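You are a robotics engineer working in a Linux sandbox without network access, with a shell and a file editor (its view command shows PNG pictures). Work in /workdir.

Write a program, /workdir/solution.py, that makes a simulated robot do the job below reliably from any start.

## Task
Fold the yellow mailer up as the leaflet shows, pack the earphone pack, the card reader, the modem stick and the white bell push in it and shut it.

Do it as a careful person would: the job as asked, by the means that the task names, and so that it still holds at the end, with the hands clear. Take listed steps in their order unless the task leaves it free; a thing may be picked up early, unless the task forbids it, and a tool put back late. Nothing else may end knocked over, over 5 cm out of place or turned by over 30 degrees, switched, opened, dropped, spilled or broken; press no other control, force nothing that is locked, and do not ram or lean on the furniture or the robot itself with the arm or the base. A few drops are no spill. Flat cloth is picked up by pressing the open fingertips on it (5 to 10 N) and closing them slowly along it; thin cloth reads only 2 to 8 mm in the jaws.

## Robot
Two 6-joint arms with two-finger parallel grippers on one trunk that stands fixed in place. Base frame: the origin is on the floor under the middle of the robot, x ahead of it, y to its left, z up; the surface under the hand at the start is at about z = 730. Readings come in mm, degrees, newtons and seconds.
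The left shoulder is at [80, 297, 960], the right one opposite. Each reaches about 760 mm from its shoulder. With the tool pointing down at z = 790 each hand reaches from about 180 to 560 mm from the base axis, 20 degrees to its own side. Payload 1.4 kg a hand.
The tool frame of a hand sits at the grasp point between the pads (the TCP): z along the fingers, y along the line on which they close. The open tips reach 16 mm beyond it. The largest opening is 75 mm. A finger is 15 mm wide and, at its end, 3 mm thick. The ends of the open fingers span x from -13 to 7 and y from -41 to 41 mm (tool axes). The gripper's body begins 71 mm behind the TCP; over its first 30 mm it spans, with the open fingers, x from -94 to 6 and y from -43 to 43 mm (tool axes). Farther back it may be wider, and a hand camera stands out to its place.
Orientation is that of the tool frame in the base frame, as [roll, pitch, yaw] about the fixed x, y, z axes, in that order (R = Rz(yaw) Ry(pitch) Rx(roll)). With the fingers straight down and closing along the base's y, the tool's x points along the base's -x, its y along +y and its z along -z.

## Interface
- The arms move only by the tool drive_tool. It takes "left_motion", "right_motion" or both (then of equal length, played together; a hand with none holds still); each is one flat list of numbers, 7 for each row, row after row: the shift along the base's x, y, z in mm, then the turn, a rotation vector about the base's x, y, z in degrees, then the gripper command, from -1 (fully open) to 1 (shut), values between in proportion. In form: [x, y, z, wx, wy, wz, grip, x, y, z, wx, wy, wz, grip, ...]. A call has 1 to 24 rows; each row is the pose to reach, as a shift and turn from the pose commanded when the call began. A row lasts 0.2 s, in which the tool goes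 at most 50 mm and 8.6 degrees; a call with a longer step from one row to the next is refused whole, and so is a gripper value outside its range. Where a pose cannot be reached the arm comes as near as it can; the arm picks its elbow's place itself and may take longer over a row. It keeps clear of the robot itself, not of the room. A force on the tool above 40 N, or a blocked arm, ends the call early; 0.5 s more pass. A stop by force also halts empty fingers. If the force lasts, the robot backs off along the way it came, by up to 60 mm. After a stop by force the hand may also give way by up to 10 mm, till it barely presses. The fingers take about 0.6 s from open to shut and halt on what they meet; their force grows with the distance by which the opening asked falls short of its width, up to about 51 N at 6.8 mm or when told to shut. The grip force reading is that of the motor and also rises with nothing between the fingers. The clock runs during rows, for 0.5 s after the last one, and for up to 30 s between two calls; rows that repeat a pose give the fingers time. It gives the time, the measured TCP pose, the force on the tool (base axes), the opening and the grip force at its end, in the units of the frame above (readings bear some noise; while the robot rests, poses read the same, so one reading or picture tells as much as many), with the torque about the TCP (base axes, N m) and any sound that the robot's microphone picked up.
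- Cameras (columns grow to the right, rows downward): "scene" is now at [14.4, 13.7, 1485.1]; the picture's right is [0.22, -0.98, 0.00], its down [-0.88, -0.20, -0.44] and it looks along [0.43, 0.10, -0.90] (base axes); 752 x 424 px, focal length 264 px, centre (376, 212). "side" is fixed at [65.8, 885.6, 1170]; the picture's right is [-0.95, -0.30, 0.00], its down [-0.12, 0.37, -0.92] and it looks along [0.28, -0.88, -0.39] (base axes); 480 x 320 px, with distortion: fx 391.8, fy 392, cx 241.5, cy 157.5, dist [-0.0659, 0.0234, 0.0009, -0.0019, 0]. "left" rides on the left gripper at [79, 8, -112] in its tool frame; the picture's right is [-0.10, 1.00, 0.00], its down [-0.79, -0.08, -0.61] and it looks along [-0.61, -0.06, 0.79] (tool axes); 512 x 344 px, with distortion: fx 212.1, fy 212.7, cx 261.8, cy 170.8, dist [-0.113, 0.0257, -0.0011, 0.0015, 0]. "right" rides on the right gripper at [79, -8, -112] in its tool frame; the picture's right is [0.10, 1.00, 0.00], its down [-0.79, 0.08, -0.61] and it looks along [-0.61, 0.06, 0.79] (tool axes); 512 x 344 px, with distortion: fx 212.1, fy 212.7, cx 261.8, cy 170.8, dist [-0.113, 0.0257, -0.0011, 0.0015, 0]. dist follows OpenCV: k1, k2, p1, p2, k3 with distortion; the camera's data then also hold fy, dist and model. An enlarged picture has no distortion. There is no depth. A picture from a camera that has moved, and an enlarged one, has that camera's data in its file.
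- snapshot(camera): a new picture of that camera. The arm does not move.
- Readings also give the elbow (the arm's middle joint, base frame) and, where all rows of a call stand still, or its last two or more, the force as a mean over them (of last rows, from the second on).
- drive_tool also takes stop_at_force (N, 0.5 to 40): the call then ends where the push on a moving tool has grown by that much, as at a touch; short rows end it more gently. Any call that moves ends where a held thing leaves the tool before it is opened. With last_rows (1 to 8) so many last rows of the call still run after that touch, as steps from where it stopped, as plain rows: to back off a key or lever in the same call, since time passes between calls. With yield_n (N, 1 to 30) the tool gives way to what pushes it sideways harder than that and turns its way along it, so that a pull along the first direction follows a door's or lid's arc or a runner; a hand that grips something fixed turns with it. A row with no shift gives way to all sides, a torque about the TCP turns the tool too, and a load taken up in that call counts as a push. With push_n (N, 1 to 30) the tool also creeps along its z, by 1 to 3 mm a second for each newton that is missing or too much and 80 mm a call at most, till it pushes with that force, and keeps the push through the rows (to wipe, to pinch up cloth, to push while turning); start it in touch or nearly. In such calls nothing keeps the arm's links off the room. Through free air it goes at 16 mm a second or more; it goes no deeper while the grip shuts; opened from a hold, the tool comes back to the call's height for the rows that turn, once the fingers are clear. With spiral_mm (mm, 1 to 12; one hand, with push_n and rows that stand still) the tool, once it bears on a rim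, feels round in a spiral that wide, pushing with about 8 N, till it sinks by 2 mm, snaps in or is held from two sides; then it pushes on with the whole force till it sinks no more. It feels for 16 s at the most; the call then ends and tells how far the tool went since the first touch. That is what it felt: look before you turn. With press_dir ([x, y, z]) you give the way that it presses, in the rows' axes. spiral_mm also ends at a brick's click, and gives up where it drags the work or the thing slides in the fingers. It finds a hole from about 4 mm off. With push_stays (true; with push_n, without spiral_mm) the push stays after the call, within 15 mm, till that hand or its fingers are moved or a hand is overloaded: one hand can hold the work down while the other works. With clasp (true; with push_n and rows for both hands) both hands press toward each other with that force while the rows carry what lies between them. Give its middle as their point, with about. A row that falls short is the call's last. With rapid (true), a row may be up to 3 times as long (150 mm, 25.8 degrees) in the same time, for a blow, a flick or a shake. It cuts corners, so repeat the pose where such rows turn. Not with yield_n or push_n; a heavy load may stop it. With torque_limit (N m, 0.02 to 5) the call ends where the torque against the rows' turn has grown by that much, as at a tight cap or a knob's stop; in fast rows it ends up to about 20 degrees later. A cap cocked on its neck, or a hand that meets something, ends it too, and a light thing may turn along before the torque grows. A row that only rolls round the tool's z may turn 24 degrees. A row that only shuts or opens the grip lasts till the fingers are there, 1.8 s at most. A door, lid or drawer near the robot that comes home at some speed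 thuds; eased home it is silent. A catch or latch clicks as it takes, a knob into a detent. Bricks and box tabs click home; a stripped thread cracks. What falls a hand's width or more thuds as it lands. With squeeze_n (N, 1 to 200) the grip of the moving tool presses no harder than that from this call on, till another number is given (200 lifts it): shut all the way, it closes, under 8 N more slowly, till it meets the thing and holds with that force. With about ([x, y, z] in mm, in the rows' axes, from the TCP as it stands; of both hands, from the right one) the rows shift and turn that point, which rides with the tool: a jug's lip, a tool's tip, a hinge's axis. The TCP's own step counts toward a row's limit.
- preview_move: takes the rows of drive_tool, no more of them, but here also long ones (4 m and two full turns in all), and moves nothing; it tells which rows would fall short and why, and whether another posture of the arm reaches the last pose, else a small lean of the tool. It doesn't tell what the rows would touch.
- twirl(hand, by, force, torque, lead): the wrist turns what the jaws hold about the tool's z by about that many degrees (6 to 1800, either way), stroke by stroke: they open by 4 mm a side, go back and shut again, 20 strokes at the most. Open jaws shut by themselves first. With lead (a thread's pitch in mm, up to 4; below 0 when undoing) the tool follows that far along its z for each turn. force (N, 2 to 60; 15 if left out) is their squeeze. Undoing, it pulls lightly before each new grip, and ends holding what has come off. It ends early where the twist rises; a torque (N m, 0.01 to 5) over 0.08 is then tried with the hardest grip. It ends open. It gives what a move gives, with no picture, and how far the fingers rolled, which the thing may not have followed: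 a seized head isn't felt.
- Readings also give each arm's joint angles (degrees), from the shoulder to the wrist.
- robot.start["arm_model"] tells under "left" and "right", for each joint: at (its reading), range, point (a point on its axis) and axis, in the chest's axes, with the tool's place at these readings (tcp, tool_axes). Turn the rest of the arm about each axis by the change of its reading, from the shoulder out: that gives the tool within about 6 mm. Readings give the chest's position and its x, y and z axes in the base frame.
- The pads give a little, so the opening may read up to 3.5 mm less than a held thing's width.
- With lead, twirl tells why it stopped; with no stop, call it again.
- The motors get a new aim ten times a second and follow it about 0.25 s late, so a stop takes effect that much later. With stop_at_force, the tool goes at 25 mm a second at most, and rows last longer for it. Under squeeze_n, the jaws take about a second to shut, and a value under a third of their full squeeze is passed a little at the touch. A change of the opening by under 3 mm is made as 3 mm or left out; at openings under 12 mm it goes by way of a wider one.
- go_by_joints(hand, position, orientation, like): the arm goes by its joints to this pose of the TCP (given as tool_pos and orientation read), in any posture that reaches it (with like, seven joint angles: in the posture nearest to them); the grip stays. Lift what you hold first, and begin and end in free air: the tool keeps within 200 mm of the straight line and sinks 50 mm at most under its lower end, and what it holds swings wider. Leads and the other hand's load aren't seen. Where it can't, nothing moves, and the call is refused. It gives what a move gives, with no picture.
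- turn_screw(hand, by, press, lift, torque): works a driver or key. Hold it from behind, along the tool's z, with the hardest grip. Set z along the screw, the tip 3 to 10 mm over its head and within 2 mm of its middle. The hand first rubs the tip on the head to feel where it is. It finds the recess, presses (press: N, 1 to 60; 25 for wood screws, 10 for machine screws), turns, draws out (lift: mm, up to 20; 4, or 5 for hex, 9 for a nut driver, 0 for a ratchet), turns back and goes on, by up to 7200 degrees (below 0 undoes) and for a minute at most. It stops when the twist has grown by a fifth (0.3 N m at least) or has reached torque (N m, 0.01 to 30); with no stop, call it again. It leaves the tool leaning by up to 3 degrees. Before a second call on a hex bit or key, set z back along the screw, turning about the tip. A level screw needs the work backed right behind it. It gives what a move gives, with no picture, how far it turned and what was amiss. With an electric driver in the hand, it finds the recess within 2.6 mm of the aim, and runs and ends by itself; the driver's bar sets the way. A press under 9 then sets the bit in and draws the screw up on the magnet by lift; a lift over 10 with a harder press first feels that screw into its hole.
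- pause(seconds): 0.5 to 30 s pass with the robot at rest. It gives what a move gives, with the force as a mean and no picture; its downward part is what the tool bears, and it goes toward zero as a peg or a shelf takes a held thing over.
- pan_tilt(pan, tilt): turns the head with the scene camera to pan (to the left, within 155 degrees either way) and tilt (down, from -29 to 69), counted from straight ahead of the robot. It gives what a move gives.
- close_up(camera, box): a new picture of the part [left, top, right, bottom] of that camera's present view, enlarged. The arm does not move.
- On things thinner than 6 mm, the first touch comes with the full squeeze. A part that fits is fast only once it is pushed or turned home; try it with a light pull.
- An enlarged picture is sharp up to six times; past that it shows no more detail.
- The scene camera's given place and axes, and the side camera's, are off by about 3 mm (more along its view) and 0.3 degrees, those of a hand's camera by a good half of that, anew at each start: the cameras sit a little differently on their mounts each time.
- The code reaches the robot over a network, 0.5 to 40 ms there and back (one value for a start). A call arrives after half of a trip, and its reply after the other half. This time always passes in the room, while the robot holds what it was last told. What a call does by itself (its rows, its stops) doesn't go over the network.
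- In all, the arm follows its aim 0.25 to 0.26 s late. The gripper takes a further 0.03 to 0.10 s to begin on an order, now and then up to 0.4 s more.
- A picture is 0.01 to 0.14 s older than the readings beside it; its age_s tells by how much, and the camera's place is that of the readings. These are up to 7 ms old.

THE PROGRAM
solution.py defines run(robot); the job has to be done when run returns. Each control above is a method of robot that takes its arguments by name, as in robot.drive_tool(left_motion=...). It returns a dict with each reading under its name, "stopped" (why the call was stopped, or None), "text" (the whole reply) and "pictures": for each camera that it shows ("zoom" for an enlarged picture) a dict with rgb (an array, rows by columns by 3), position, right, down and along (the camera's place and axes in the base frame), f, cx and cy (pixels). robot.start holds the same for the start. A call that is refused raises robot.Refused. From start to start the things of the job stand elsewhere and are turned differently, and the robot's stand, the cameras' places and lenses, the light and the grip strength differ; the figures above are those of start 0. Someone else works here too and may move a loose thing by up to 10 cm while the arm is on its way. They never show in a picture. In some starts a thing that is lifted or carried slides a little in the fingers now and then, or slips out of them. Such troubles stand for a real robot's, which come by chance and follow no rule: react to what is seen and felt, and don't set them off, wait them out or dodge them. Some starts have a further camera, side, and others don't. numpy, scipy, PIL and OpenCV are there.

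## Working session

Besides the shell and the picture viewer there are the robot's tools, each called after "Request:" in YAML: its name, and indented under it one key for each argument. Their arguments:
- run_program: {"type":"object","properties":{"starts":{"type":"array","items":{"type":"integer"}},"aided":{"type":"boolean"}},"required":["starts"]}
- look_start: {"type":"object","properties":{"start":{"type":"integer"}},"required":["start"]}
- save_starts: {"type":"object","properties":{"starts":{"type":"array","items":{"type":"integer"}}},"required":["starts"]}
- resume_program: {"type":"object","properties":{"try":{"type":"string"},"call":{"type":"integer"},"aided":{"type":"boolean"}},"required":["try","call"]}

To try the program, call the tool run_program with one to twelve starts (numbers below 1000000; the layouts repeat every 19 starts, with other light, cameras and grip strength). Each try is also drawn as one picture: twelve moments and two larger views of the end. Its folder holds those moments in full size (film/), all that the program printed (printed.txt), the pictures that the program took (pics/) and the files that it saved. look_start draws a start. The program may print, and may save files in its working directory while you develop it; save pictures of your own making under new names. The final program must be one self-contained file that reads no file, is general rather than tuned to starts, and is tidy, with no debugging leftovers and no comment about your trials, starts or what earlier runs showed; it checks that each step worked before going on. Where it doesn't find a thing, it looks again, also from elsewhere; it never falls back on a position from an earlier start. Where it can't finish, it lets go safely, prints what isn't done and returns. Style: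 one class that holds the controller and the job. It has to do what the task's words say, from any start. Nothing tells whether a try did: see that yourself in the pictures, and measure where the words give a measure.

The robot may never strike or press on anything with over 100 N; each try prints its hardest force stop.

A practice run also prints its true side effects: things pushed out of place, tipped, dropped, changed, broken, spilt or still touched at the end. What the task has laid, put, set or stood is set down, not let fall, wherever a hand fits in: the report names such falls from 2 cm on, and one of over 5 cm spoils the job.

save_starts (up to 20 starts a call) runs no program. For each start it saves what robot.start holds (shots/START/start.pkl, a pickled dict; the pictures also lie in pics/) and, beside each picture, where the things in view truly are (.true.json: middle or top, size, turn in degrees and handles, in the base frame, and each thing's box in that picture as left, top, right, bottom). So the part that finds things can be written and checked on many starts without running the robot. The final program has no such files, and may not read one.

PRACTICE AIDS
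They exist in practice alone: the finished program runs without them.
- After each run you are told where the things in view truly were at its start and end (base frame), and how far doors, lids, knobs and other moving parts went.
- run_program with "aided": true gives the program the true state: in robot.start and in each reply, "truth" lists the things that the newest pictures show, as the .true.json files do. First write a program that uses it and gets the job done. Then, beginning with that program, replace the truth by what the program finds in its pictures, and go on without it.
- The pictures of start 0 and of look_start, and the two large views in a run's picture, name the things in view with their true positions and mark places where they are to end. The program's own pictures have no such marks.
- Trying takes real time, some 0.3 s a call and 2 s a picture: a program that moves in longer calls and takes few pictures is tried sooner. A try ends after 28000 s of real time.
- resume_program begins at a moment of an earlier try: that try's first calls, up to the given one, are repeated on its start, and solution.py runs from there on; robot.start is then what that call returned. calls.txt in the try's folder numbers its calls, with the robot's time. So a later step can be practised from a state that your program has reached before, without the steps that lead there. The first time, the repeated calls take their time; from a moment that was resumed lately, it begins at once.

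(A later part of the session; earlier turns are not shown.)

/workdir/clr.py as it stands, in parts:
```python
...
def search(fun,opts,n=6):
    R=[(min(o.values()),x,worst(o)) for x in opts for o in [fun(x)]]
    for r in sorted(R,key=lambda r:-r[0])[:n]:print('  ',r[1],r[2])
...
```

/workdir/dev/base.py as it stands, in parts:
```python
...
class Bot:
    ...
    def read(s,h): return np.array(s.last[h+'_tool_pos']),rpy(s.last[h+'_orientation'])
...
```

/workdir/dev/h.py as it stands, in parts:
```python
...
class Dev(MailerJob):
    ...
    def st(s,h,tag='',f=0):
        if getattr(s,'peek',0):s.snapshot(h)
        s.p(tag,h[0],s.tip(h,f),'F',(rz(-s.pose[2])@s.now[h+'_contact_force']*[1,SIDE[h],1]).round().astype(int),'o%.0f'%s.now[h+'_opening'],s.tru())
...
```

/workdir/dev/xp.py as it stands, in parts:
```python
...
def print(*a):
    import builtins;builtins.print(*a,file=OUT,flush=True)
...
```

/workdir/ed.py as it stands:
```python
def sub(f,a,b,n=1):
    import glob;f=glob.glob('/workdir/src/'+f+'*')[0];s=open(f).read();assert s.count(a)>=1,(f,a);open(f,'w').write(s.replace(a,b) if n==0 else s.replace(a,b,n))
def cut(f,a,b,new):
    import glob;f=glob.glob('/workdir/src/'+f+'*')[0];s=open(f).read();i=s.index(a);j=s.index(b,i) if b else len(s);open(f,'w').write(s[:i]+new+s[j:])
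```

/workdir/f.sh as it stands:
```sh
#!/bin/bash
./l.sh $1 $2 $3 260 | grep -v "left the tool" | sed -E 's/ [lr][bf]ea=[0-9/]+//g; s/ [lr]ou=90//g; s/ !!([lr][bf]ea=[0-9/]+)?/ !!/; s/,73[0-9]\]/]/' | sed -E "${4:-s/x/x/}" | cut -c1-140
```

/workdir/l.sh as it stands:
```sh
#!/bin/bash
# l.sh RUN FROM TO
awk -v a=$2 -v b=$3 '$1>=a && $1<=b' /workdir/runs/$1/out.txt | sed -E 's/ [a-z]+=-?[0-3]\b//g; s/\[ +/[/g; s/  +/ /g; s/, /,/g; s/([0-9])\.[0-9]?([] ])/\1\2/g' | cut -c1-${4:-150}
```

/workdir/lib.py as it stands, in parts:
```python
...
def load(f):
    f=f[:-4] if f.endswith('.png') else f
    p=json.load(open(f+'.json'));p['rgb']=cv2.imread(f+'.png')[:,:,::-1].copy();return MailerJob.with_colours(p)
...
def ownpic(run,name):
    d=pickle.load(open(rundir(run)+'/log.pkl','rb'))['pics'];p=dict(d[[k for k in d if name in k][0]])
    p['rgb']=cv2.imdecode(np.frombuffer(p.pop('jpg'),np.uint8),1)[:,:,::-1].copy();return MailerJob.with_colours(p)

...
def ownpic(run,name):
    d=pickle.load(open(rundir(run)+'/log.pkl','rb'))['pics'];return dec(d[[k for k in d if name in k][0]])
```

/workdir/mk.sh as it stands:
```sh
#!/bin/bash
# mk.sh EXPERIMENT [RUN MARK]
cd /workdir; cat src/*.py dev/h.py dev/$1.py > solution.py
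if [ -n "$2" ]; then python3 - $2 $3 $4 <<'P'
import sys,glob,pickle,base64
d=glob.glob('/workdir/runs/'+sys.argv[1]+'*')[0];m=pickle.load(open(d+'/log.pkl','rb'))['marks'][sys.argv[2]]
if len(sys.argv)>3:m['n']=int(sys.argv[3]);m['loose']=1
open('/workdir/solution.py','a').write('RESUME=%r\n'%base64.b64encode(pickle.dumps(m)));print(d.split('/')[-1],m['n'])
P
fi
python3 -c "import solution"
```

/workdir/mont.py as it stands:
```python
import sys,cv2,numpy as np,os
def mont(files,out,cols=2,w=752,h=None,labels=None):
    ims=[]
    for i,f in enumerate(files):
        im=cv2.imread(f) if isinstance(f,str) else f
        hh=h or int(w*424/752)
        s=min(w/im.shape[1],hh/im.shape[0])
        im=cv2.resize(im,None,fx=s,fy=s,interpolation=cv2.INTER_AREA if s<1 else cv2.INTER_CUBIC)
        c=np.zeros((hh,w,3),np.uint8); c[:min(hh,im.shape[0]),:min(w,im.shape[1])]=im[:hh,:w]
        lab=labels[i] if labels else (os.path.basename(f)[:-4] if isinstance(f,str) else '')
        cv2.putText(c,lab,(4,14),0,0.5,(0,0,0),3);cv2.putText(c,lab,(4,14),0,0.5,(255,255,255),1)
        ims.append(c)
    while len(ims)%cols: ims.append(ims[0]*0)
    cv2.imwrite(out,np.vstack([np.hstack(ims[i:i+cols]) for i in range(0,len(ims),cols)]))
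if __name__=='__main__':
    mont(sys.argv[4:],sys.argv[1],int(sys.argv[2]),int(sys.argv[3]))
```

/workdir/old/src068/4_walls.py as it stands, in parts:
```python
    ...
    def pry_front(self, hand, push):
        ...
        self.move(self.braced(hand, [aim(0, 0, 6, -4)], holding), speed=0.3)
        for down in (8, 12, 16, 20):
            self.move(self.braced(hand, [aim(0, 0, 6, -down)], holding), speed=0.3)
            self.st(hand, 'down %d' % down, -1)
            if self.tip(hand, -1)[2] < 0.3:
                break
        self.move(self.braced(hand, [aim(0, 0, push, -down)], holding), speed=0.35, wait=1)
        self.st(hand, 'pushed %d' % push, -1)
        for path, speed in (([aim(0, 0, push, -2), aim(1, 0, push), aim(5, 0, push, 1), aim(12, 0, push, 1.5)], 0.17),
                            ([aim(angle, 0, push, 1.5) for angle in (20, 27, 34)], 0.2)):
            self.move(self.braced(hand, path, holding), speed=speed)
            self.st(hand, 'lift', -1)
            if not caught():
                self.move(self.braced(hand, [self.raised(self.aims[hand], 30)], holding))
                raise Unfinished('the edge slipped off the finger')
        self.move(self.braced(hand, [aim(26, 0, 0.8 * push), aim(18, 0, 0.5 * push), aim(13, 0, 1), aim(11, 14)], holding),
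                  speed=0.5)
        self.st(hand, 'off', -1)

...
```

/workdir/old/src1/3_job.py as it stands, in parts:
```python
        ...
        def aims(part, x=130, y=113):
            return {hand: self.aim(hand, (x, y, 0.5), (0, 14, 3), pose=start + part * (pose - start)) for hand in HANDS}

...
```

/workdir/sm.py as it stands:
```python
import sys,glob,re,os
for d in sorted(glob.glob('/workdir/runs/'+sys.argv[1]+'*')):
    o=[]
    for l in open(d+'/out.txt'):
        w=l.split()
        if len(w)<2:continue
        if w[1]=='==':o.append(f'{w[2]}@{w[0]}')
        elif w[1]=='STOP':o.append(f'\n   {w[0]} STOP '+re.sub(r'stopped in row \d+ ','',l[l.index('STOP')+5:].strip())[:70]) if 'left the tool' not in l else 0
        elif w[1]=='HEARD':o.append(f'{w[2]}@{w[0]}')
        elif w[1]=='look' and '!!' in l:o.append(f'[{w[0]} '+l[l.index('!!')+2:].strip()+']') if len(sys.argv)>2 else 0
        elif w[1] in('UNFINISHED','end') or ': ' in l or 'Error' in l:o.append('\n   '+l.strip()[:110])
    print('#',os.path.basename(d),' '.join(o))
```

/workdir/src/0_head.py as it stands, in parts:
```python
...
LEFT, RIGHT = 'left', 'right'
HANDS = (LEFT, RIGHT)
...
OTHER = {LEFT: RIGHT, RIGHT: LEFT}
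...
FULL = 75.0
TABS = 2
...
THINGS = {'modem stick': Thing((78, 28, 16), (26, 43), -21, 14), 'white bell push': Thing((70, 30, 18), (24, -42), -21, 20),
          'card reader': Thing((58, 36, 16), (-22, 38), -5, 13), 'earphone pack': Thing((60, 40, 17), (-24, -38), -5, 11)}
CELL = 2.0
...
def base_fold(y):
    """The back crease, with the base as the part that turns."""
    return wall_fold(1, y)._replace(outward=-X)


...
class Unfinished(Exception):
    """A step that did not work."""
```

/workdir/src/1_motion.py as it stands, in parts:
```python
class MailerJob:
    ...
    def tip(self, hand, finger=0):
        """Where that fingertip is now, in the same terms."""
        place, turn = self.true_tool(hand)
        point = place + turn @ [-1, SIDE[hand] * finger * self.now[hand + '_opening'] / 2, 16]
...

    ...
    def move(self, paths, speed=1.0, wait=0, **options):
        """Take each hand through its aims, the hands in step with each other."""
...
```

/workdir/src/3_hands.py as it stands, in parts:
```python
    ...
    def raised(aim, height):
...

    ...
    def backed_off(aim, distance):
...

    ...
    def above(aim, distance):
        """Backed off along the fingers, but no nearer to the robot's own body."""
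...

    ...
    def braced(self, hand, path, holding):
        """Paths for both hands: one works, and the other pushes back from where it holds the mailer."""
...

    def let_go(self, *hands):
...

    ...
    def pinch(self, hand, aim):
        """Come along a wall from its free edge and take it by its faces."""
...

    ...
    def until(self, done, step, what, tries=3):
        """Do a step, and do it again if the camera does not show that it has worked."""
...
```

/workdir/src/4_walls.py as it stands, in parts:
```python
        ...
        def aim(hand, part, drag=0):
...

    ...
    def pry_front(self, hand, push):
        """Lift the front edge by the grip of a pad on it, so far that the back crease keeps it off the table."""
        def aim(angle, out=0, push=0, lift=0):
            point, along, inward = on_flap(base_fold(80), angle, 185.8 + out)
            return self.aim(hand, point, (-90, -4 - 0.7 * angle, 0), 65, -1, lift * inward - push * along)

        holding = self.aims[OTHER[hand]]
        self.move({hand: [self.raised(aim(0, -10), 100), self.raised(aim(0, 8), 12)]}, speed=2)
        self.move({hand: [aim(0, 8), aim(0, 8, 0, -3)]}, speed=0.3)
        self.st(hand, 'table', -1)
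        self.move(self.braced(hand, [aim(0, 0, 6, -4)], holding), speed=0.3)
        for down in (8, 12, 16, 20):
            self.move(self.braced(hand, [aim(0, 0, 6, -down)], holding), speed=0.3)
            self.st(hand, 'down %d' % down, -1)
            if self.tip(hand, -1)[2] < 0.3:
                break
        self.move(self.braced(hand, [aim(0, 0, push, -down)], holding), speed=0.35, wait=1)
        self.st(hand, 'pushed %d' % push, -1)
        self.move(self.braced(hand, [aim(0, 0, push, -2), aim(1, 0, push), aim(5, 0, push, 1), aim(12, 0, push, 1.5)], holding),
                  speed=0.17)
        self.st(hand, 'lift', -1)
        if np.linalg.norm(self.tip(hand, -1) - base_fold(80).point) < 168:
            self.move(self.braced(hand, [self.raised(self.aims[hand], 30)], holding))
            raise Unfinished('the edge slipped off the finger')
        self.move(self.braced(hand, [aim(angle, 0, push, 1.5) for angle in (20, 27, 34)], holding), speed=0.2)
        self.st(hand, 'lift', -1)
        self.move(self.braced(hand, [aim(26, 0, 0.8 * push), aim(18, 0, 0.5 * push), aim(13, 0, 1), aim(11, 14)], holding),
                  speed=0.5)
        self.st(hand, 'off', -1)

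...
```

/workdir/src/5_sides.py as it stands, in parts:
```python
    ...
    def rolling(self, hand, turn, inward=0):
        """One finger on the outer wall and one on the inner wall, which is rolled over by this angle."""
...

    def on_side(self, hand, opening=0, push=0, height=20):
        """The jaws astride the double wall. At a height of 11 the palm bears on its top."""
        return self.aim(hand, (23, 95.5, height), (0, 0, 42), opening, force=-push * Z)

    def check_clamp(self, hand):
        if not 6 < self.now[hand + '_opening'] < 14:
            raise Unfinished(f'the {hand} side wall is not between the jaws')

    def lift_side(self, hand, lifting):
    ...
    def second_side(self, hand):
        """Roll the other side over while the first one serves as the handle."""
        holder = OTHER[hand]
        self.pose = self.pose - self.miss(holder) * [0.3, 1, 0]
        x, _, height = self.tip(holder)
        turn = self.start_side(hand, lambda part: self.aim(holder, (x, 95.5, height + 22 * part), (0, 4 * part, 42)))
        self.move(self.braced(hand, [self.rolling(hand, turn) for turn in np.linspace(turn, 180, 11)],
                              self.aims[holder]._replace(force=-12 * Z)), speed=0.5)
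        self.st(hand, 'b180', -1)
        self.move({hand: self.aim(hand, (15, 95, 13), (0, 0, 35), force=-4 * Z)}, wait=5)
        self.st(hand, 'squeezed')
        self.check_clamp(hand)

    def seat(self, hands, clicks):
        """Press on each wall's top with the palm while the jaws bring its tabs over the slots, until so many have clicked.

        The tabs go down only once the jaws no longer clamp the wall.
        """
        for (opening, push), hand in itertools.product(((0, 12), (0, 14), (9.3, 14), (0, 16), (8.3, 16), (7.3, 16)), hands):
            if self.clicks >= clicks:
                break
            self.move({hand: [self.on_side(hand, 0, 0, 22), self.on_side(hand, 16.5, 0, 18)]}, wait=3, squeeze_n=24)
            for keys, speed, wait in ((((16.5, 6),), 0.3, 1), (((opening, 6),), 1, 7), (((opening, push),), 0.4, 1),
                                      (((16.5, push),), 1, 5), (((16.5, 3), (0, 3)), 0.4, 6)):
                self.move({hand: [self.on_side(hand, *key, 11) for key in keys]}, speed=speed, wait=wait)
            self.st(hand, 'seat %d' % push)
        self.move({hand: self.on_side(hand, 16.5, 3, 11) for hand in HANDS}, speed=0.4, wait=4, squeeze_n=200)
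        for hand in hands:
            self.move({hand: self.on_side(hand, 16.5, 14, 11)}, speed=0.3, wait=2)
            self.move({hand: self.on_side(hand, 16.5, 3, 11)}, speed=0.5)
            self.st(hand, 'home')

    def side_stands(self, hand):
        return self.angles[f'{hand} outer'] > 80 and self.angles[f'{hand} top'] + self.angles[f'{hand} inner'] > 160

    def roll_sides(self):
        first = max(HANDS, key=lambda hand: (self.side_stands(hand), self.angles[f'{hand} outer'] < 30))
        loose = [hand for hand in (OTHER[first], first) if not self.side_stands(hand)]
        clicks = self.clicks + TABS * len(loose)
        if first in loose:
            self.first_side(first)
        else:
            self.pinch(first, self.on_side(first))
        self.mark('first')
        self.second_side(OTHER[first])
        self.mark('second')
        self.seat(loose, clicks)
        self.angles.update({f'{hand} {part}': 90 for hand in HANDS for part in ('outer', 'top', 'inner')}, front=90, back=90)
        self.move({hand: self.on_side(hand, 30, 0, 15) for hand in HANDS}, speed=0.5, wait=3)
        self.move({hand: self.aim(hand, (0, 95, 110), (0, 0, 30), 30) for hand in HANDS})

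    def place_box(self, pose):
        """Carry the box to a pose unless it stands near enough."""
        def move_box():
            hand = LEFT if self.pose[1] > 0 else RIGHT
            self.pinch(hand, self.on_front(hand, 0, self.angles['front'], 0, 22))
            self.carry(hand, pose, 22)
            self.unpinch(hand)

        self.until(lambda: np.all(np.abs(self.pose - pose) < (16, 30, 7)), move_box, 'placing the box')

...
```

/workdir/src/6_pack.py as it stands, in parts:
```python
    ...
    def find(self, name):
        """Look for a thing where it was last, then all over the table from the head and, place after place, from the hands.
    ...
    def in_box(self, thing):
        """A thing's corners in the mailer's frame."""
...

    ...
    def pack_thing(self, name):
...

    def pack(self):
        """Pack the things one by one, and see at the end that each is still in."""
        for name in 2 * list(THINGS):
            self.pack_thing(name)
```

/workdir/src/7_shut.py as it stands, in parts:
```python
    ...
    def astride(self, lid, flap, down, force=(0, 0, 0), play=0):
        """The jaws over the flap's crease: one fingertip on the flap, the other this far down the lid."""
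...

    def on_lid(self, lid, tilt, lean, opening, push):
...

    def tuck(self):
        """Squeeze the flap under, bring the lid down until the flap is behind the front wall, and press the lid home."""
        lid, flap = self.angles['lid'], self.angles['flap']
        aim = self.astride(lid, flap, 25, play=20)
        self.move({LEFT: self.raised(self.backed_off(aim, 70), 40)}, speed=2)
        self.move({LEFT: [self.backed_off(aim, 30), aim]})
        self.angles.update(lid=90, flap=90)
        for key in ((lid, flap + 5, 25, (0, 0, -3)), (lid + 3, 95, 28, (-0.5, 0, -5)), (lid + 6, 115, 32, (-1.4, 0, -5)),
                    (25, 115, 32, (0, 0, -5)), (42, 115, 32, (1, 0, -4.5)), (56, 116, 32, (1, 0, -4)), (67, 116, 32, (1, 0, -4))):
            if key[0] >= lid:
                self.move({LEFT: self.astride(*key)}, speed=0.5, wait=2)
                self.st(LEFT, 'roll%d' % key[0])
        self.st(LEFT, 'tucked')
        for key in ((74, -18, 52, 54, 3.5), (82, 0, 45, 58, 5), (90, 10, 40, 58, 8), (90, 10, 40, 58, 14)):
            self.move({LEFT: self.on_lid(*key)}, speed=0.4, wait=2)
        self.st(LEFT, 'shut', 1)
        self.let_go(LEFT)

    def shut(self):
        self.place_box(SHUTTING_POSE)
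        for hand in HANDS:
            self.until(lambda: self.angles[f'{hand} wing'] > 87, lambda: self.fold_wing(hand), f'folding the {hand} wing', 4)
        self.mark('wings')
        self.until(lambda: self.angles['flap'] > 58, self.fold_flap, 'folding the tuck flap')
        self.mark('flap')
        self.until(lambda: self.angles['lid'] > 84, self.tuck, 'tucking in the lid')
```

```bash
cd /workdir && python3 - <<'E'
from ed import *
cut('5','    def seat(self','    def side_stands','''    def seat(self, hands, clicks):
        """Work the jaws shut and open while the palm presses on each wall's top, until so many tabs have clicked home.

        Shutting brings the tabs over their slots, but they go down only once the jaws no longer clamp the wall.
        """
        for (push, squeeze), hand in itertools.product(((12, 24), (13, 20), (13, 32), (14, 24)), hands):
            wanted = min(clicks, self.clicks + TABS)
            if self.clicks >= wanted:
                break
            self.move({hand: [self.on_side(hand, 0, 0, 22), self.on_side(hand, 16.5, 0, 18)]}, wait=3, squeeze_n=squeeze)
            self.move({hand: [self.on_top(hand, 16.5, 3), self.on_top(hand, 0, 1)]}, speed=0.3, wait=6)
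            for _ in range(3):
                self.move({hand: self.on_top(hand, 0, push)}, speed=0.4, wait=9)
                self.st(hand, 'shut %.1f' % self.now[hand + '_opening'])
                self.move({hand: self.on_top(hand, 16.5, push)}, wait=4)
                if self.clicks >= wanted:
                    break
            self.move({hand: [self.on_top(hand, 16.5, 3), self.on_top(hand, 0, 3)]}, speed=0.4, wait=6)
            self.st(hand, 'seat %d' % push)
        self.move({hand: self.on_top(hand, 16.5, 3) for hand in HANDS}, speed=0.4, wait=4, squeeze_n=200)
        for hand in hands:
            self.move({hand: self.on_top(hand, 16.5, 14)}, speed=0.3, wait=2)
            self.move({hand: self.on_top(hand, 16.5, 3)}, speed=0.5)
            self.st(hand, 'home')

''')
sub('5','''    def on_side(self, hand, opening=0, push=0, height=20):
        """The jaws astride the double wall. At a height of 11 the palm bears on its top."""
        return self.aim(hand, (23, 95.5, height), (0, 0, 42), opening, force=-push * Z)
''','''    def on_side(self, hand, opening=0, push=0, height=20):
        """The jaws astride the double wall."""
        return self.aim(hand, (23, 95.5, height), (0, 0, 42), opening, force=-push * Z)

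    def on_top(self, hand, opening, push):
        """The same, so deep that the palm bears on the wall's top."""
        return self.on_side(hand, opening, push, 11)
''')
sub('5',"for hand in (OTHER[first], first) if not","for hand in (first, OTHER[first]) if not")
cut('5',"        self.move({hand: self.on_side(hand, 30, 0, 15) for hand in HANDS}","    def place_box",'''        for hand in sorted(HANDS, key=lambda hand: hand not in loose):
            wide = self.aim(hand, (20, 75, 22), (0, 0, 42), FULL)
            self.move({hand: [self.on_side(hand, 30, 0, 16), wide]}, speed=0.5, wait=2)
            self.move({hand: [self.backed_off(self.raised(wide, 45), 25), self.aim(hand, (0, 120, 120), (0, 0, 30), FULL)]})

''')
E
./f.sh 070_start50 505 580 's/ [lr](in|to)=[0-9]+//g'
```

```text
505 creased 183 r38 [0 2] r [54 50 118] F [-4 3 2] o0 M[411,4],0,t0 fr=90 li=-5 rwi=160
513 look [-2 2 1] M[411,3],0,t0 lwi=96 rwi=94 
513 == wings t=733 M[411,3],0,t0 lwi=96 rwi=94
522 bent l [32 25 186] F [1 1 8] o2 M[411,3],0,t0 fl=82 fr=90 lwi=96 rwi=94
523 over 9 l [31 25 186] F [1 1 9] o2 M[411,3],0,t0 fl=83 fr=90 lwi=96 rwi=94
524 over 8 l [33 26 184] F [-3 1 9] o14 M[411,3],0,t0 fl=88 fr=90 lwi=96 rwi=94
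525 over 7 l [36 26 180] F [-3 1 3] o22 M[411,3],0,t0 fl=100 fr=90 lwi=96
526 over 7 l [38 26 177] F [-2 2 5] o26 M[411,3],0,t0 fl=108 fr=90 lwi=96
527 over 7 l [37 26 174] F [-1 2 7] o26 M[411,3],0,t0 fl=116 fr=90 lwi=96
528 over 8 l [37 26 171] F [-2 1 9] o26 M[411,3],0,t0 fl=122 fr=90 lwi=96
536 look [-2 1 1] M[411,4],0,t0 lwi=96 rwi=94 
536 == flap t=776 M[411,4],0,t0 lwi=96 rwi=94
539 roll1 l [40 45 170] F [0 0 2] o56 M[411,4],1,t0 ba=90 fl=88 lwi=96 li=4 rwi=94
540 roll4 l [29 45 161] F [7 2 3] o50 M[410,4],1,t0 ba=91 fl=104 lwi=96 li=10 rwi=94
541 roll7 l [22 45 154] F [5 2 3] o42 M[410,4],1,t0 ba=91 fl=119 lwi=96 li=13 rwi=94
542 roll25 l [0 45 140] F [5 -1 2] o42 M[410,4],1,t0 ba=91 fl=121 fr=90 lwi=96 li=27
543 roll42 l [-18 45 122] F [4 -2 1] o42 M[410,4],1,t0 ba=91 fl=121 fr=90 lwi=96 li=43
544 roll56 l [-32 45 100] F [1 1 5] o42 M[410,4],1,t0 ba=91 fl=120 fr=90 lwi=96 li=58
545 roll67 l [-37 46 82] F [2 -1 4] o42 M[411,4],1,t0 ba=91 fl=120 fr=90 lwi=96 li=70
545 tucked l [-37 46 82] F [2 -1 4] o42 M[411,4],1,t0 ba=91 fl=120 fr=90 lwi=96 li=70
549 shut l [-17 41 77] F [1 2 20] o58 M[412,3],1,t0 ba=91 fl=98 fr=89 lwi=96 li=80
552 look [-3 1 0] M[412,4],1,t0 lwi=96 rwi=95 !!lwi=81/96 rwi=72/95
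556 roll83 l [-48 42 65] F [0 1 4] o48 M[416,1],-1,t0 ba=91 fl=99 fr=91 lwi=96 li=80
557 roll86 l [-45 40 63] F [-2 1 8] o51 M[418,-2],-1,t0 ba=91 fl=98 fr=90 lwi=96 li=80
558 roll89 l [-40 35 64] F [-4 2 10] o44 M[426,-9],-4,t0 ba=91 fl=101 fr=91 lwi=96 li=80
558 tucked l [-40 35 64] F [-4 2 10] o44 M[426,-9],-4,t0 ba=91 fl=101 fr=91 lwi=96 li=80
562 shut l [-12 38 78] F [0 1 19] o59 M[424,-3],-4,t0 ba=91 fl=98 fr=90 lwi=96 li=81
565 look [-2 2 0] M[421,-1],-4,t0 lwi=96 rwi=96 !!lwi=79/96 rwi=84/96
569 roll83 l [-48 43 64] F [-2 1 9] o49 M[426,-4],-6,t0 ba=91 fl=99 fr=90 lwi=96 li=80
570 roll86 l [-46 41 63] F [-3 1 11] o49 M[428,-6],-6,t0 ba=91 fl=98 fr=90 lwi=96 li=80
571 roll89 l [-40 36 63] F [-4 1 9] o44 M[434,-14],-8,t0 ba=91 fl=101 fr=91 lwi=96 li=80
571 tucked l [-40 36 63] F [-4 1 9] o44 M[434,-14],-8,t0 ba=91 fl=101 fr=91 lwi=96 li=80
575 shut l [-11 40 77] F [0 3 20] o59 M[433,-10],-9,t0 ba=91 fl=98 fr=90 lwi=96 li=81
578 look [-2 1 0] M[431,-8],-8,t0 lwi=96 rwi=97 !!lwi=77/96 rwi=91/97
578 UNFINISHED tucking in the lid did not work
578 end t=859 real=2052
```

```bash
cd /workdir && ./f.sh 070_start50 340 470 's/ [lr](in|to)=[0-9]+//g' | grep -vE "look|creased"; python3 - <<'E'
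exec(open('/workdir/lib.py').read())
P=pickle.load(open('runs/070_start50/log.pkl','rb'))['pics'];print([k for k in P if k>'p440'])
cv2.imwrite('v/a.png',np.hstack([ownpic('070_start50',k)['rgb'][:,150:-150] for k in('p536','p552')])[:,:,::-1])
E
```

```text
341 gripped l [3 424 2] F [-2 0 1] o28 M[413,3],0,t0
348 put l [27 42 7] F [-4 2 3] o28 M[413,3],0,t0 ba=89 fr=90
354 packed m 0.76(452,46,96)e(-1,0,3) [24 59 1 82]
360 seen w 0.78(536,350,96)e(-49,28,-3) 0.70(574,330,93)e(-11,8,-6) [-84 0 27] 60.0
372 seen w 0.70(574,330,93)e(-36,24,-6) 0.79(606,308,99)e(-4,2,0) [-67 0 27] 68.0
377 seen w 0.79(606,308,99)e(-4,2,0) 0.82(606,308,99)e(-4,2,0) [-61 0 27] 68.0
382 gripped l [198 305 6] F [-14 -2 2] o39 M[413,3],0,t0 ba=89
387 put l [185 298 10] F [-12 -1 4] o29 M[413,3],0,t0 ba=89
390 packing the white bell push: it has slipped in the fingers
402 seen w 0.79(598,306,129)e(-6,0,3) 0.84(600,308,126)e(-4,2,0) [-51 0 27] 60.0
405 gripped l [193 303 5] F [4 1 1] o30 M[413,3],0,t0 ba=89
411 put l [24 -42 10] F [-3 1 3] o30 M[413,3],0,t0 ba=89 fr=90
417 packed w 0.82(444,-38,90)e(-4,3,0) [18 48 -78 -8]
423 seen c 0.80(538,-366,90)e(-1,2,1) 0.77(540,-364,87)e(1,4,-2) [-90 0 12] 66.0
426 gripped r [129 367 3] F [-2 0 1] o36 M[413,3],0,t0
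432 put r [-24 -34 4] F [-5 5 2] o36 M[413,3],0,t0 ba=89 fr=90
438 packed c 0.75(404,36,90)e(-2,2,-1) [-24 12 2 61]
444 seen e 0.84(652,-254,81)e(-3,0,-1) 0.79(660,-244,84)e(5,10,2) [-61 0 42] 75.0
449 gripped r [253 250 12] F [-5 1 2] o40 M[412,3],0,t0 ba=89
455 put r [-25 41 16] F [-5 5 5] o40 M[412,3],0,t0 ba=89 fr=90
461 packed e 0.56(406,-50,90)e(0,-1,1) [-24 16 -85 -24]
465 packed e 0.56(406,-50,90)e(0,-1,1) [-24 16 -85 -24]
465 == s5 t=656 M[412,3],0,t0
['p444right', 'p460look', 'p461close', 'p462close', 'p463close', 'p464close', 'p465close', 'p489look', 'p513look', 'p536look', 'p552look', 'p565look', 'p578look']
```

View /workdir/v/a.png

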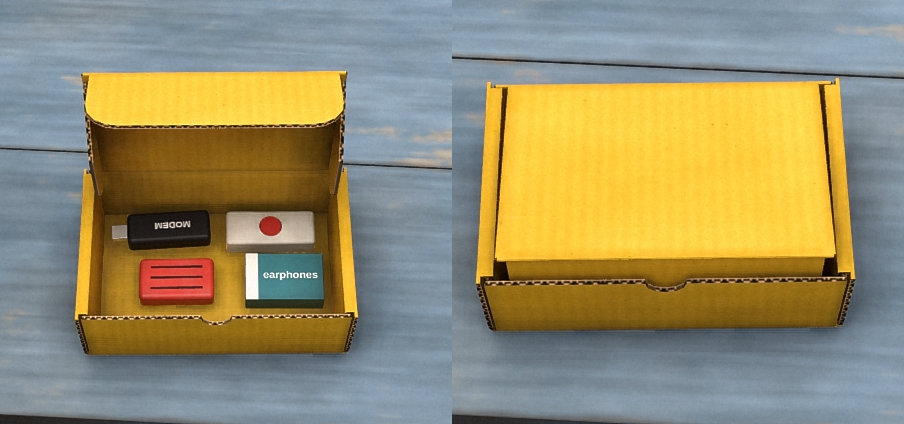

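```bash
cd /workdir && ./f.sh 070_start53 415 530 's/ [lr](in|to)=[0-9]+//g' | grep -vE "over"; grep -h "packed [ce]" runs/0{69,70}*/out.txt | awk '!s[$3 $4]++' | sed -E 's/.*packed (.).*\[/\1 /; s/\.//g; s/\]//' | awk '{printf "%s%d,%d..%d  ",$1,$2,$4,$5}'
```

```text
417 packed e 0.60(406,-48,90)e(4,1,1) [-23 17 -80 -20]
417 == s5 t=577 M[407,2],0,t0
433 creased 181 r39 [0 1] l [53 48 116] F [-4 3 1] o0 M[410,3],0,t0 fr=90 lwi=160 li=-4
441 look [2 0 0] M[410,4],0,t0 lwi=94 !!
457 creased 183 r37 [0 2] r [54 50 120 ] F [-4 3 2] o0 M[409,3],-1,t0 fr=90 li=-5 rwi=162
465 look [2 0 0] M[410,3],-1,t0 lwi=94 rwi=96 !!
465 == wings t=654 M[410,3],-1,t0 lwi=94 rwi=96
474 bent l [27 25 187 ] F [0 -2 8] o2 M[409,3],-1,t0 fl=82 fr=90 lwi=94 rwi=96
486 look [2 0 0] M[408,5],-1,t0 lwi=94 rwi=96 !!
486 == flap t=695 M[408,5],-1,t0 lwi=94 rwi=96
489 roll0 l [46 41 175 ] F [-9 2 0] o56 M[409,1],-1,t0 ba=90 fl=87 lwi=94 rwi=96
490 roll3 l [31 42 163] F [9 -1 1] o50 M[408,3],-2,t0 ba=91 fl=102 lwi=94 li=8 rwi=96
491 roll6 l [23 42 155] F [3 0 3] o42 M[407,4],-1,t0 ba=91 fl=118 lwi=94 li=13 rwi=96
492 roll25 l [-1 44 142] F [5 0 2] o42 M[407,4],-1,t0 ba=91 fl=118 fr=90 lwi=94 li=28
493 roll42 l [-21 45 124] F [4 -1 1] o42 M[407,5],-1,t0 ba=91 fl=117 fr=90 lwi=94 li=43
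494 roll56 l [-35 46 102] F [0 0 4] o42 M[407,5],-2,t0 ba=91 fl=116 fr=90 lwi=94 li=58
495 roll67 l [-41 48 82] F [0 0 6] o42 M[407,5],-2,t0 ba=91 fl=114 fr=90 lwi=94 li=70
495 tucked l [-41 48 82] F [0 0 6] o42 M[407,5],-2,t0 ba=91 fl=114 fr=90 lwi=94 li=70
499 shut l [-19 42 79] F [-1 2 19] o58 M[410,4],-2,t0 ba=91 fl=98 fr=89 lwi=94 li=81
502 look [2 0 0] M[409,5],-2,t0 lwi=94 rwi=96 !!lwi=80/94 rwi=82/96
506 roll83 l [-44 46 61] F [6 4 22] o50 M[423,-18],-2,t0 ba=91 fl=97 fr=89 lwi=94 li=81
507 roll86 l [-42 43 60] F [5 5 26] o50 M[425,-21],-2,t0 ba=91 fl=97 fr=89 lwi=94 li=81
508 roll89 l [-39 39 59] F [4 4 28] o48 M[427,-29],-4,t2 ba=91 fl=102 fr=91 lwi=94 li=81
508 tucked l [-39 39 59] F [4 4 28] o48 M[427,-29],-4,t2 ba=91 fl=102 fr=91 lwi=94 li=81
512 shut l [-16 40 79] F [0 1 19] o58 M[421,-20],-4,t0 ba=91 fl=98 fr=90 lwi=94 li=81
515 look [2 0 0] M[420,-19],-3,t0 lwi=94 rwi=96 !!lwi=72/94 rwi=82/96
519 roll82 l [-57 46 53] F [0 0 1] o50 M[420,-18],-3,t0 ba=91 fl=93 fr=89 lwi=94 li=87
520 roll85 l [-56 46 45] F [-2 1 7] o50 M[421,-20],-3,t0 ba=91 fl=88 fr=89 lwi=94 li=91
521 roll88 l [-50 41 44] F [1 1 18] o44 M[427,-26],-5,t0 ba=91 fl=89 fr=89 lwi=94 li=91
521 tucked l [-50 41 44] F [1 1 18] o44 M[427,-26],-5,t0 ba=91 fl=89 fr=89 lwi=94 li=91
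525 shut l [-37 52 64] F [0 2 16] o58 M[426,-23],-6,t0 ba=91 fl=88 fr=89 lwi=94 li=91
528 look [1 2 0] M[427,-24],-6,t0 rwi=95 !!rwi=69/95
528 == s6 t=781 M[427,-24],-6,t0 rwi=95
528 end t=781 real=1772
c-24,8..66  e-24,-69..-9  c-21,7..65  e-26,-72..-12  c-24,6..64  e-22,-73..-13  c-23,4..62  e-22,-73..-13  c-24,6..65  e-22,-73..-12  c-24,6..64  e-23,-80..-19  c-26,-1..57  e-23,-74..-13  c-24,9..68  e-24,-72..-11  c-22,3..62  e-22,-78..-17  e-22,-78..-17  c-24,5..63  e-22,-72..-12  e-22,-72..-12  c-22,7..66  e-23,-73..-13  c-22,7..66  e-22,-74..-13  e-22,-74..-13  c-24,6..64  e-22,-73..-13  c-24,2..61  e-24,-85..-24  c-21,6..65  e-26,-70..-10  e-26,-70..-10  c-25,5..64  e-23,-80..-20  e-23,-80..-20  c-26,6..64  e-26,-74..-13  
```

```bash
cd /workdir && python3 sm.py 070_start43 070_start38| cut -c1-200; n=$(grep -m1 "STOP.*force" runs/070_start43/out.txt | cut -d' ' -f1); ./f.sh 070_start43 $((n-14)) $((n+14)) ; ./f.sh 070_start51 333 347; ./f.sh 070_start51 360 385
```

```text
# 070_start43 s0@31 [74 lbea=-8/0] [97 lbea=-12/0] s1@98 [108 lfea=-8/0] [109 lfea=-12/0] [123 lfea=-8/0 rbea=-9/0 rfea=18/0] [136 lfea=-8/0 rbea=-10/0 rfea=18/0] [149 lfea=-8/0 rbea=-9/0 rfea=18/0] s
   162 STOP (left hand): the force on the tool passed its limit at 40 N (the re [] 
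   162 starting the walls: stopped in row 11 (left hand): the force on the tool passed its limit at 40 N (the rea [171 rbea=-9/0 rfea=18/1] slid@171 
   186 starting the walls: the fingers closed beside the card [193 rbea=-12/0 rfea=17/1] slid@193 [233 lbea=-6/1 rbea=-13/0] started@233 s2@271 [305 rbea=6/-1] s3@340 first@367 click,@376 second@378 c
   475 packing the card reader: it has slipped in the fingers [481 lfea=95/90] [507 lfea=95/90] s5@535 [559 rwi=-4/1] wings@583 flap@603 [619 rwi=80/96] s6@619 
   619 end t=904 real=1948
149 look [2 0 0] M[320,-63],-42,t0 !!lfea=-8/0 rbea=-9/0
149 == slid t=166 M[320,-63],-42,t0 
152 hold r [106 29 3] F [1 4 26] o0 M[320,-63],-42,t0 
155 table l [-135 79 -0] F [2 1 7] o64 M[320,-63],-42,t0 
157 down 8 l [-124 79 -0] F [-8 0 8] o65 M[320,-63],-42,t0 
158 pushed 14 l [-121 78 1] F [-12 1 -2] o65 M[320,-63],-42,t0 
159 lift l [-112 83 47] F [1 0 -4] o65 M[325,-63,745],-43,t13 ba=12 fr=6
160 lift l [-49 71 125] F [3 0 1] o64 M[324,-61],-43,t0 
161 off l [-137 79 37] F [1 1 0] o64 M[324,-61],-43,t0 
162 STOP stopped in row 11 (left hand): the force on the tool passed its limit at 40 N (the re []
162 starting the walls: stopped in row 11 (left hand): the force on the tool passed its limit at 40 N (the readings are from after the stop)
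171 look [3 0 0] M[324,-60],-43,t0 !!rbea=-9/0
171 == slid t=203 M[324,-60],-43,t0 
174 hold r [105 30 2] F [2 4 25] o0 M[324,-60],-43,t0 
335 HEARD click,click
338 seat 14 l [20 95 11] F [-3 1 5] o9 M[379,0],0,t0 lin=90 lto=90 rin=88 rto=92
339 STOP stopped in row 3 (right hand): the force on the tool passed its limit at 40 N (the re []
339 rolling the side walls: stopped in row 3 (right hand): the force on the tool passed its limit at 40 N (the readings are from after the s
347 look [-4 -1 0] M[380,0],0,t0 lin=90 lto=89 rin=88 rto=92 
347 == s4 t=567 M[380,0],0,t0 lin=90 lto=89 rin=88 rto=92
360 look [-3 -2 0] M[408,4],0,t0 lin=90 lto=89 rin=88 rto=92 
365 seen m 0.74(492,334,6)e(-5,-4,-3) 0.72(494,334,9)e(-3,-4,0) [6 0 12] 58.0
372 gripped l [86 330 3 ] F [-1 1 1] o0 M[408,4],0,t0 ba=89 lin=90 lto=89 rto=92
372 packing the modem stick: the fingers closed beside the modem stick
378 look [-2 -2 0] M[408,4],0,t0 lin=90 lto=89 rin=88 rto=92 
384 seen m 0.69(424,400,9)e(-6,-3,2) 0.71(426,402,6)e(-4,-1,-1) [9 0 12] 58.0
```

```bash
cd /workdir && cat > s5.py <<'E'
import glob,re,sys,numpy as np
for k in sys.argv[1:]:
  for d in sorted(glob.glob('runs/'+k+'*')):
    o='';n=0
    for l in open(d+'/out.txt'):
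        w=l.split()
        if len(w)<3:continue
        if w[1]=='landed' and w[2]=='l':o+='S'
        if w[1]=='pushed':o+=' |N%s y%s F%s'%(w[2],re.search(r'\],(-?\d+),t',l)[1],re.search(r'F \[ *(-?\d+)',l)[1])
        if w[1]=='lift':
            x,y,z=map(float,re.search(r'\[(.*?)\]',l)[1].split());b=re.search(r' ba=(\d+)',l);o+=' r%.0f/%s'%(np.hypot(x-61.5,z),b[1] if b else 0)
        if w[1]=='off':b=re.search(r' ba=(\d+)',l);o+=' off%s'%(b[1] if b else 0)
        if w[1]=='starting':o+=' X'+w[-1]
    print(d[5:].replace('_start','.'),o)
E
python3 s5.py 069 070
```

```text
069.21  |N12 y13 F-11 r182/11 r183/31 off6
069.22 S |N12 y23 F-11 r182/12 r183/30 off7
069.27 SSS |N13 y-42 F-10 r180/13 r171/1 off1 Xcard |N15 y-43 F-7 r179/16 r175/34 off11
069.28 SS |N13 y-34 F-11 r179/12 r172/3 off3
069.29  |N12 y5 F-7 r182/12 r171/1 off1 Xcard |N13 y7 F-6 r180/13 r173/36 off11
069.35  |N13 y-32 F-12 r180/12 r182/32 off8
069.36 S |N13 y-37 F-8 r183/13 r185/31 off6
069.37 SSS |N13 y-41 F-15 r180/13 r181/32 off8
069.39  |N12 y7 F-9 r181/12 r176/4 off4
069.49 S |N13 y-37 F-8 r181/14 r175/4 off4
070.38 S |N14 y-29 F-5 r180/13 r173/4 off4
070.43 SSSS |N14 y-42 F-12 r181/12 r168/0 off0 Xone |N16 y-44 F-15 r180/13 r167/1 off1 Xcard |N13 y-46 F-13 r180/15 r180/33 off18
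070.45 SSSS |N14 y-41 F-12 r179/14 r169/1 off1 Xcard |N16 y-43 F-12 r177/16 r178/33 off18
070.47 SS |N14 y-34 F-11 r180/13 r182/33 off7
070.48  |N13 y6 F-10 r180/12 r182/31 off6
070.50  |N13 y19 F-11 r180/12 r181/30 off7
070.51  |N14 y27 F-11 r180/14 r172/4 off4
070.53  |N13 y7 F-9 r181/12 r176/4 off4
070.54 
070.56 S |N14 y-39 F-10 r180/13 r169/1 off1 Xcard |N16 y-41 F-15 r179/15 r172/34 off10
```

```bash
cd /workdir && python3 - <<'E'
from ed import *
cut('4',"        self.move(self.braced(hand, [aim(0, 0, push, -2), aim(1, 0, push)","        self.move(self.braced(hand, [aim(26, 0, 0.8",'''        for path, speed in (([aim(0, 0, push, -2), aim(1, 0, push), aim(5, 0, push, 1), aim(12, 0, push, 1.5)], 0.17),
                            ([aim(angle, 0, push, 1.5) for angle in (20, 27, 34)], 0.2)):
            self.move(self.braced(hand, path, holding), speed=speed)
            self.st(hand, 'lift', -1)
            if np.linalg.norm(self.tip(hand, -1) - base_fold(80).point) < 171.3:
                self.move(self.braced(hand, [self.raised(self.aims[hand], 30)], holding))
                raise Unfinished('the edge slipped off the finger')
''')
sub('5',"""        self.move({hand: self.aim(hand, (15, 95, 13), (0, 0, 35), force=-4 * Z)}, wait=5)
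""","""        self.move({hand: self.aim(hand, (15, 95, 13), (0, 0, 35), force=-4 * Z), holder: holding._replace(force=-3 * Z)}, wait=5)
""")
sub('5',"""        self.move(self.braced(hand, [self.rolling(hand, turn) for turn in np.linspace(turn, 180, 11)],
                              self.aims[holder]._replace(force=-12 * Z)), speed=0.5)
""","""        holding = self.aims[holder]._replace(force=-12 * Z)
        self.move(self.braced(hand, [self.rolling(hand, turn) for turn in np.linspace(turn, 180, 11)], holding), speed=0.5)
""")
sub('0',"(-22, 38), -5, 13)","(-22, 39), -5, 13)")
sub('0',"(-24, -38), -5, 11)","(-24, -31), -5, 11)")
cut('6',"    def pack(self)",None,'''    def push_inward(self, name):
        """Slip a finger down between a thing and the side wall, and push the thing away from the wall."""
        def aim(height, opening, inward=0, push=0):
            return self.aim(hand, (np.clip(x + 4, 2, 30), 95.5 - inward, height), (0, 0, 38), opening, force=(0, push, -1))

        x, y, _ = self.in_box(self.things[name]).mean(0)
        hand = LEFT if y > 0 else RIGHT
        self.pinch(hand, aim(36, 0))
        self.move({hand: [aim(36, 16, -5, 1), aim(11, 16, -5, 1)]}, speed=0.3, wait=2)
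        self.st(hand, 'beside', -1)
        self.move({hand: [aim(12, 22, 7), aim(12, 32, 12)]}, speed=0.15, wait=3)
        self.st(hand, 'nudged', -1)
        self.move({hand: [aim(14, 22, 2), aim(45, 22), aim(110, 30)]}, speed=0.7)

    def pack(self):
        """Pack the things one by one, and see at the end that each is still in and leaves room for the lid's wings."""
        def clear_of_wings():
            x, y, _ = self.in_box(self.find(name)).T
            return np.all((np.abs(y) < 76) | (x > 14))

        for name in 2 * list(THINGS):
            self.pack_thing(name)
        for name in THINGS:
            with contextlib.suppress(Unfinished):
                self.until(clear_of_wings, lambda: self.push_inward(name), f'moving the {name} off the wall')
''')
E
cat > dev/e1.py <<'E'
def experiment(s):
    s.peek=1;s.pack();s.peek=0;s.shut()
E
./mk.sh e1 070_start50 s5;  grep -h "packed [mw]" runs/0{69,70}*/out.txt | awk '!s[$3 $4]++' | sed -E 's/.*packed (.).*\[/\1 /; s/\.//g; s/\]//' | awk '{printf "%s%d,%d..%d  ",$1,$2,$4,$5}'
```

```text
070_start50 465
m27,3..82  w22,-84..-14  m18,6..85  w21,-77..-7  m25,4..84  w19,-77..-5  m20,1..80  w14,-85..-10  m22,6..86  w19,-75..-3  m25,0..79  w22,-80..-8  m24,8..88  w15,-83..-9  m23,-1..80  w19,-80..-9  m21,5..85  w21,-76..-6  m22,1..81  w13,-87..-13  m20,4..85  w21,-81..-10  m23,2..81  w14,-83..-9  m21,5..85  w22,-79..-8  m24,1..82  w18,-78..-8  m22,8..87  w18,-82..-8  m26,4..82  w20,-80..-10  m22,6..86  w8,-87..-12  
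```

```bash
cd /workdir && sed -i 's/(np.abs(y) < 76) | (x > 14)/(np.abs(y) < 76) | (x > 10)/' src/6_pack.py && ./mk.sh e1 070_start50 s5
```

```text
070_start50 465
```

Request:
resume_program:
  try: "070_start50"
  call: 465
  aided: true

```text
start 50: the program ran to its end; ended at 825 s after 110 calls; force stops 0; side effects: none; picture: runs/077_start50/film.png
truly, at the start (base frame, mm): yellow mailer middle [413.0, 63.0, 731.0], turned -72.0 degrees; earphone pack middle [655.0, -254.0, 738.0], turned -98.0 degrees; yellow mailer inside top [416.0, 64.0, 733.0], turned -72.0 degrees; card reader middle [517.0, -279.0, 738.0], turned -123.0 degrees; modem stick middle [415.0, 426.0, 738.0], turned -120.0 degrees; white bell push middle [542.0, 350.0, 739.0], turned 95.0 degrees; yellow mailer right front ear middle [364.0, -82.0, 731.0], turned to -0.0 degrees (shut 90.0, open 0.0); yellow mailer left front ear middle [287.0, 150.0, 731.0], turned to -0.0 degrees (shut 90.0, open 0.0); yellow mailer left outer wall middle [372.0, 186.0, 731.0], turned to 0.0 degrees (shut 90.0, open 0.0); yellow mailer front wall middle [325.0, 34.0, 731.0], turned to 0.0 degrees (shut 90.0, open 0.0); yellow mailer left wall top middle [361.0, 219.0, 731.0], turned to 0.0 degrees (shut 90.0, open 0.0); yellow mailer right outer wall middle [453.0, -61.0, 731.0], turned to 0.0 degrees (shut 90.0, open 0.0); yellow mailer left inner wall middle [351.0, 252.0, 731.0], turned to 0.0 degrees (shut 90.0, open 0.0); yellow mailer right wall top middle [464.0, -94.0, 731.0], turned to 0.0 degrees (shut 90.0, open 0.0); yellow mailer right inner wall middle [475.0, -127.0, 731.0], turned to 0.0 degrees (shut 90.0, open 0.0); yellow mailer left back ear middle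 [462.0, 207.0, 731.0], turned to 0.0 degrees (shut 90.0, open 0.0)
truly, at the end (base frame, mm): yellow mailer middle [412.0, 5.0, 731.0], turned -90.0 degrees; earphone pack middle [411.0, -29.0, 741.0], turned -96.0 degrees; yellow mailer inside top [416.0, 5.0, 733.0], turned -90.0 degrees; card reader middle [405.0, 35.0, 741.0], turned -89.0 degrees; modem stick middle [451.0, 49.0, 741.0], turned 93.0 degrees; white bell push middle [450.0, -39.0, 742.0], turned 90.0 degrees; yellow mailer left wall top middle [412.0, 100.0, 795.0], turned to 88.9 degrees (shut 90.0, open 0.0); yellow mailer left front ear middle [377.0, 100.0, 762.0], turned to 89.5 degrees (shut 90.0, open 0.0); yellow mailer left outer wall middle [412.0, 104.0, 763.0], turned to 89.6 degrees (shut 90.0, open 0.0); yellow mailer right wall top middle [412.0, -90.0, 795.0], turned to 89.6 degrees (shut 90.0, open 0.0); yellow mailer right front ear middle [377.0, -90.0, 762.0], turned to 89.5 degrees (shut 90.0, open 0.0); yellow mailer left inner wall middle [412.0, 96.0, 764.0], turned to 90.4 degrees (shut 90.0, open 0.0); yellow mailer left lid wing middle [412.0, 90.0, 769.0], turned to 95.6 degrees (shut 90.0, open 0.0); yellow mailer right outer wall middle [412.0, -93.0, 763.0], turned to 89.6 degrees (shut 90.0, open 0.0); yellow mailer left back ear middle [445.0, 100.0, 761.0], turned to 89.6 degrees (shut 90.0, open 0.0); yellow mailer right inner wall middle [412.0, -86.0, 764.0], turned to 89.7 degrees (shut 90.0, open 0.0)
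truly, parts that move: yellow mailer right front ear turns from 90 (shut) to 0 (open) degrees: -0 at the start, -5.7 to 160.2 on the way, 89.5 at the end; yellow mailer left front ear turns from 90 (shut) to 0 (open) degrees: -0 at the start, -5.7 to 160.4 on the way, 89.5 at the end; yellow mailer left outer wall turns from 90 (shut) to 0 (open) degrees: 0 at the start, -0.1 to 90.7 on the way, 89.6 at the end; yellow mailer front wall turns from 90 (shut) to 0 (open) degrees: 0 at the start, 0 to 137.6 on the way, 89.2 at the end; yellow mailer left wall top turns from 90 (shut) to 0 (open) degrees: 0 at the start, -0.2 to 89.7 on the way, 88.9 at the end; yellow mailer right outer wall turns from 90 (shut) to 0 (open) degrees: 0 at the start, -0.1 to 90.5 on the way, 89.6 at the end; yellow mailer left inner wall turns from 90 (shut) to 0 (open) degrees: 0 at the start, 0 to 111 on the way, 90.4 at the end; yellow mailer right wall top turns from 90 (shut) to 0 (open) degrees: 0 at the start, -0.2 to 92.1 on the way, 89.6 at the end
```

```bash
cd /workdir && ./f.sh $(ls runs | tail -1) 300 900 's/ [lr](in|to)=[0-9]+//g' | grep -vE "over|roll"
```

```text
469 packed e 0.56(406,-50,90)e(0,-1,1) [-24 16 -85 -24]
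473 packed e 0.56(406,-50,90)e(0,-1,1) [-24 16 -85 -24]
482 beside r [-0 95 8] F [-1 -2 2] o16 M[412,-1],0,t0 ba=90 fr=90
484 nudged r [-1 71 7] F [-2 3 2] o32 M[412,0],0,t0 ba=90 fr=90
487 look [-2 1 0] M[412,4],0,t0 
504 creased 186 r38 [0 2] l [56 49 120] F [-2 0 0] o0 M[411,4],0,t0 fr=90 lwi=164 li=-4
512 look [-2 2 0] M[411,4],0,t0 lwi=97 
528 creased 184 r39 [0 2] r [55 49 118] F [-5 4 -1] o0 M[412,4],0,t0 fr=90 li=-5 rwi=162
536 look [-2 1 0] M[412,4],0,t0 lwi=97 rwi=96 
536 == wings t=750 M[412,4],0,t0 lwi=97 rwi=96
545 bent l [27 25 185] F [0 1 8] o2 M[412,4],0,t0 fl=80 fr=90 lwi=97 li=4 rwi=96
559 look [-1 1 0] M[412,5],0,t0 lwi=96 rwi=96 
559 == flap t=794 M[412,5],0,t0 lwi=96 rwi=96
568 tucked l [-38 46 81] F [2 0 4] o42 M[411,5],0,t0 ba=91 fl=120 fr=90 lwi=96 li=70
572 shut l [-30 49 63] F [0 2 17] o57 M[412,5],0,t0 ba=91 fl=89 fr=89 lwi=96 li=91
575 look [-4 1 0] M[412,5],0,t0 lwi=96 !!lwi=70/96
575 end t=825 real=390
```

```bash
cd /workdir && python3 - <<'E'
from ed import *
sub('6',"[aim(12, 22, 7), aim(12, 32, 12)]","[aim(12, 22, 7), aim(12, 30, 10)]")
cut('7','    def tuck(self)','    def shut(self)','''    def lower_lid(self, lid, flap):
        """Squeeze the flap under and bring the lid down until the flap is behind the front wall."""
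        aim = self.astride(lid, flap, 25, play=20)
        self.move({LEFT: self.raised(self.backed_off(aim, 70), 40)}, speed=2)
        self.move({LEFT: [self.backed_off(aim, 30), aim]})
        for key in ((lid, flap + 5, 25, (0, 0, -3)), (lid + 3, 95, 28, (-0.5, 0, -5)), (lid + 6, 115, 32, (-1.4, 0, -5)),
                    (25, 115, 32, (0, 0, -5)), (42, 115, 32, (1, 0, -4.5)), (56, 116, 32, (1, 0, -4)), (67, 116, 32, (1, 0, -4))):
            if key[0] >= lid:
                self.move({LEFT: self.astride(*key)}, speed=0.5, wait=2)
                self.st(LEFT, 'roll%d' % key[0])

    def tuck(self):
        lid, flap = self.angles['lid'], self.angles['flap']
        self.angles.update(lid=90, flap=90)
        if lid < 72:
            self.lower_lid(lid, flap)
        else:
            self.move({LEFT: [self.above(self.on_lid(70, -18, 52, 54, 0), distance) for distance in (110, 20)]}, speed=2)
        for key in ((74, -18, 52, 54, 3.5), (82, 0, 45, 58, 5), (90, 10, 40, 58, 8), (90, 10, 40, 58, 14)):
            self.move({LEFT: self.on_lid(*key)}, speed=0.4, wait=2)
        self.st(LEFT, 'shut', 1)
        self.let_go(LEFT)

''')
E
./mk.sh s1
```

```text
(no output)
```

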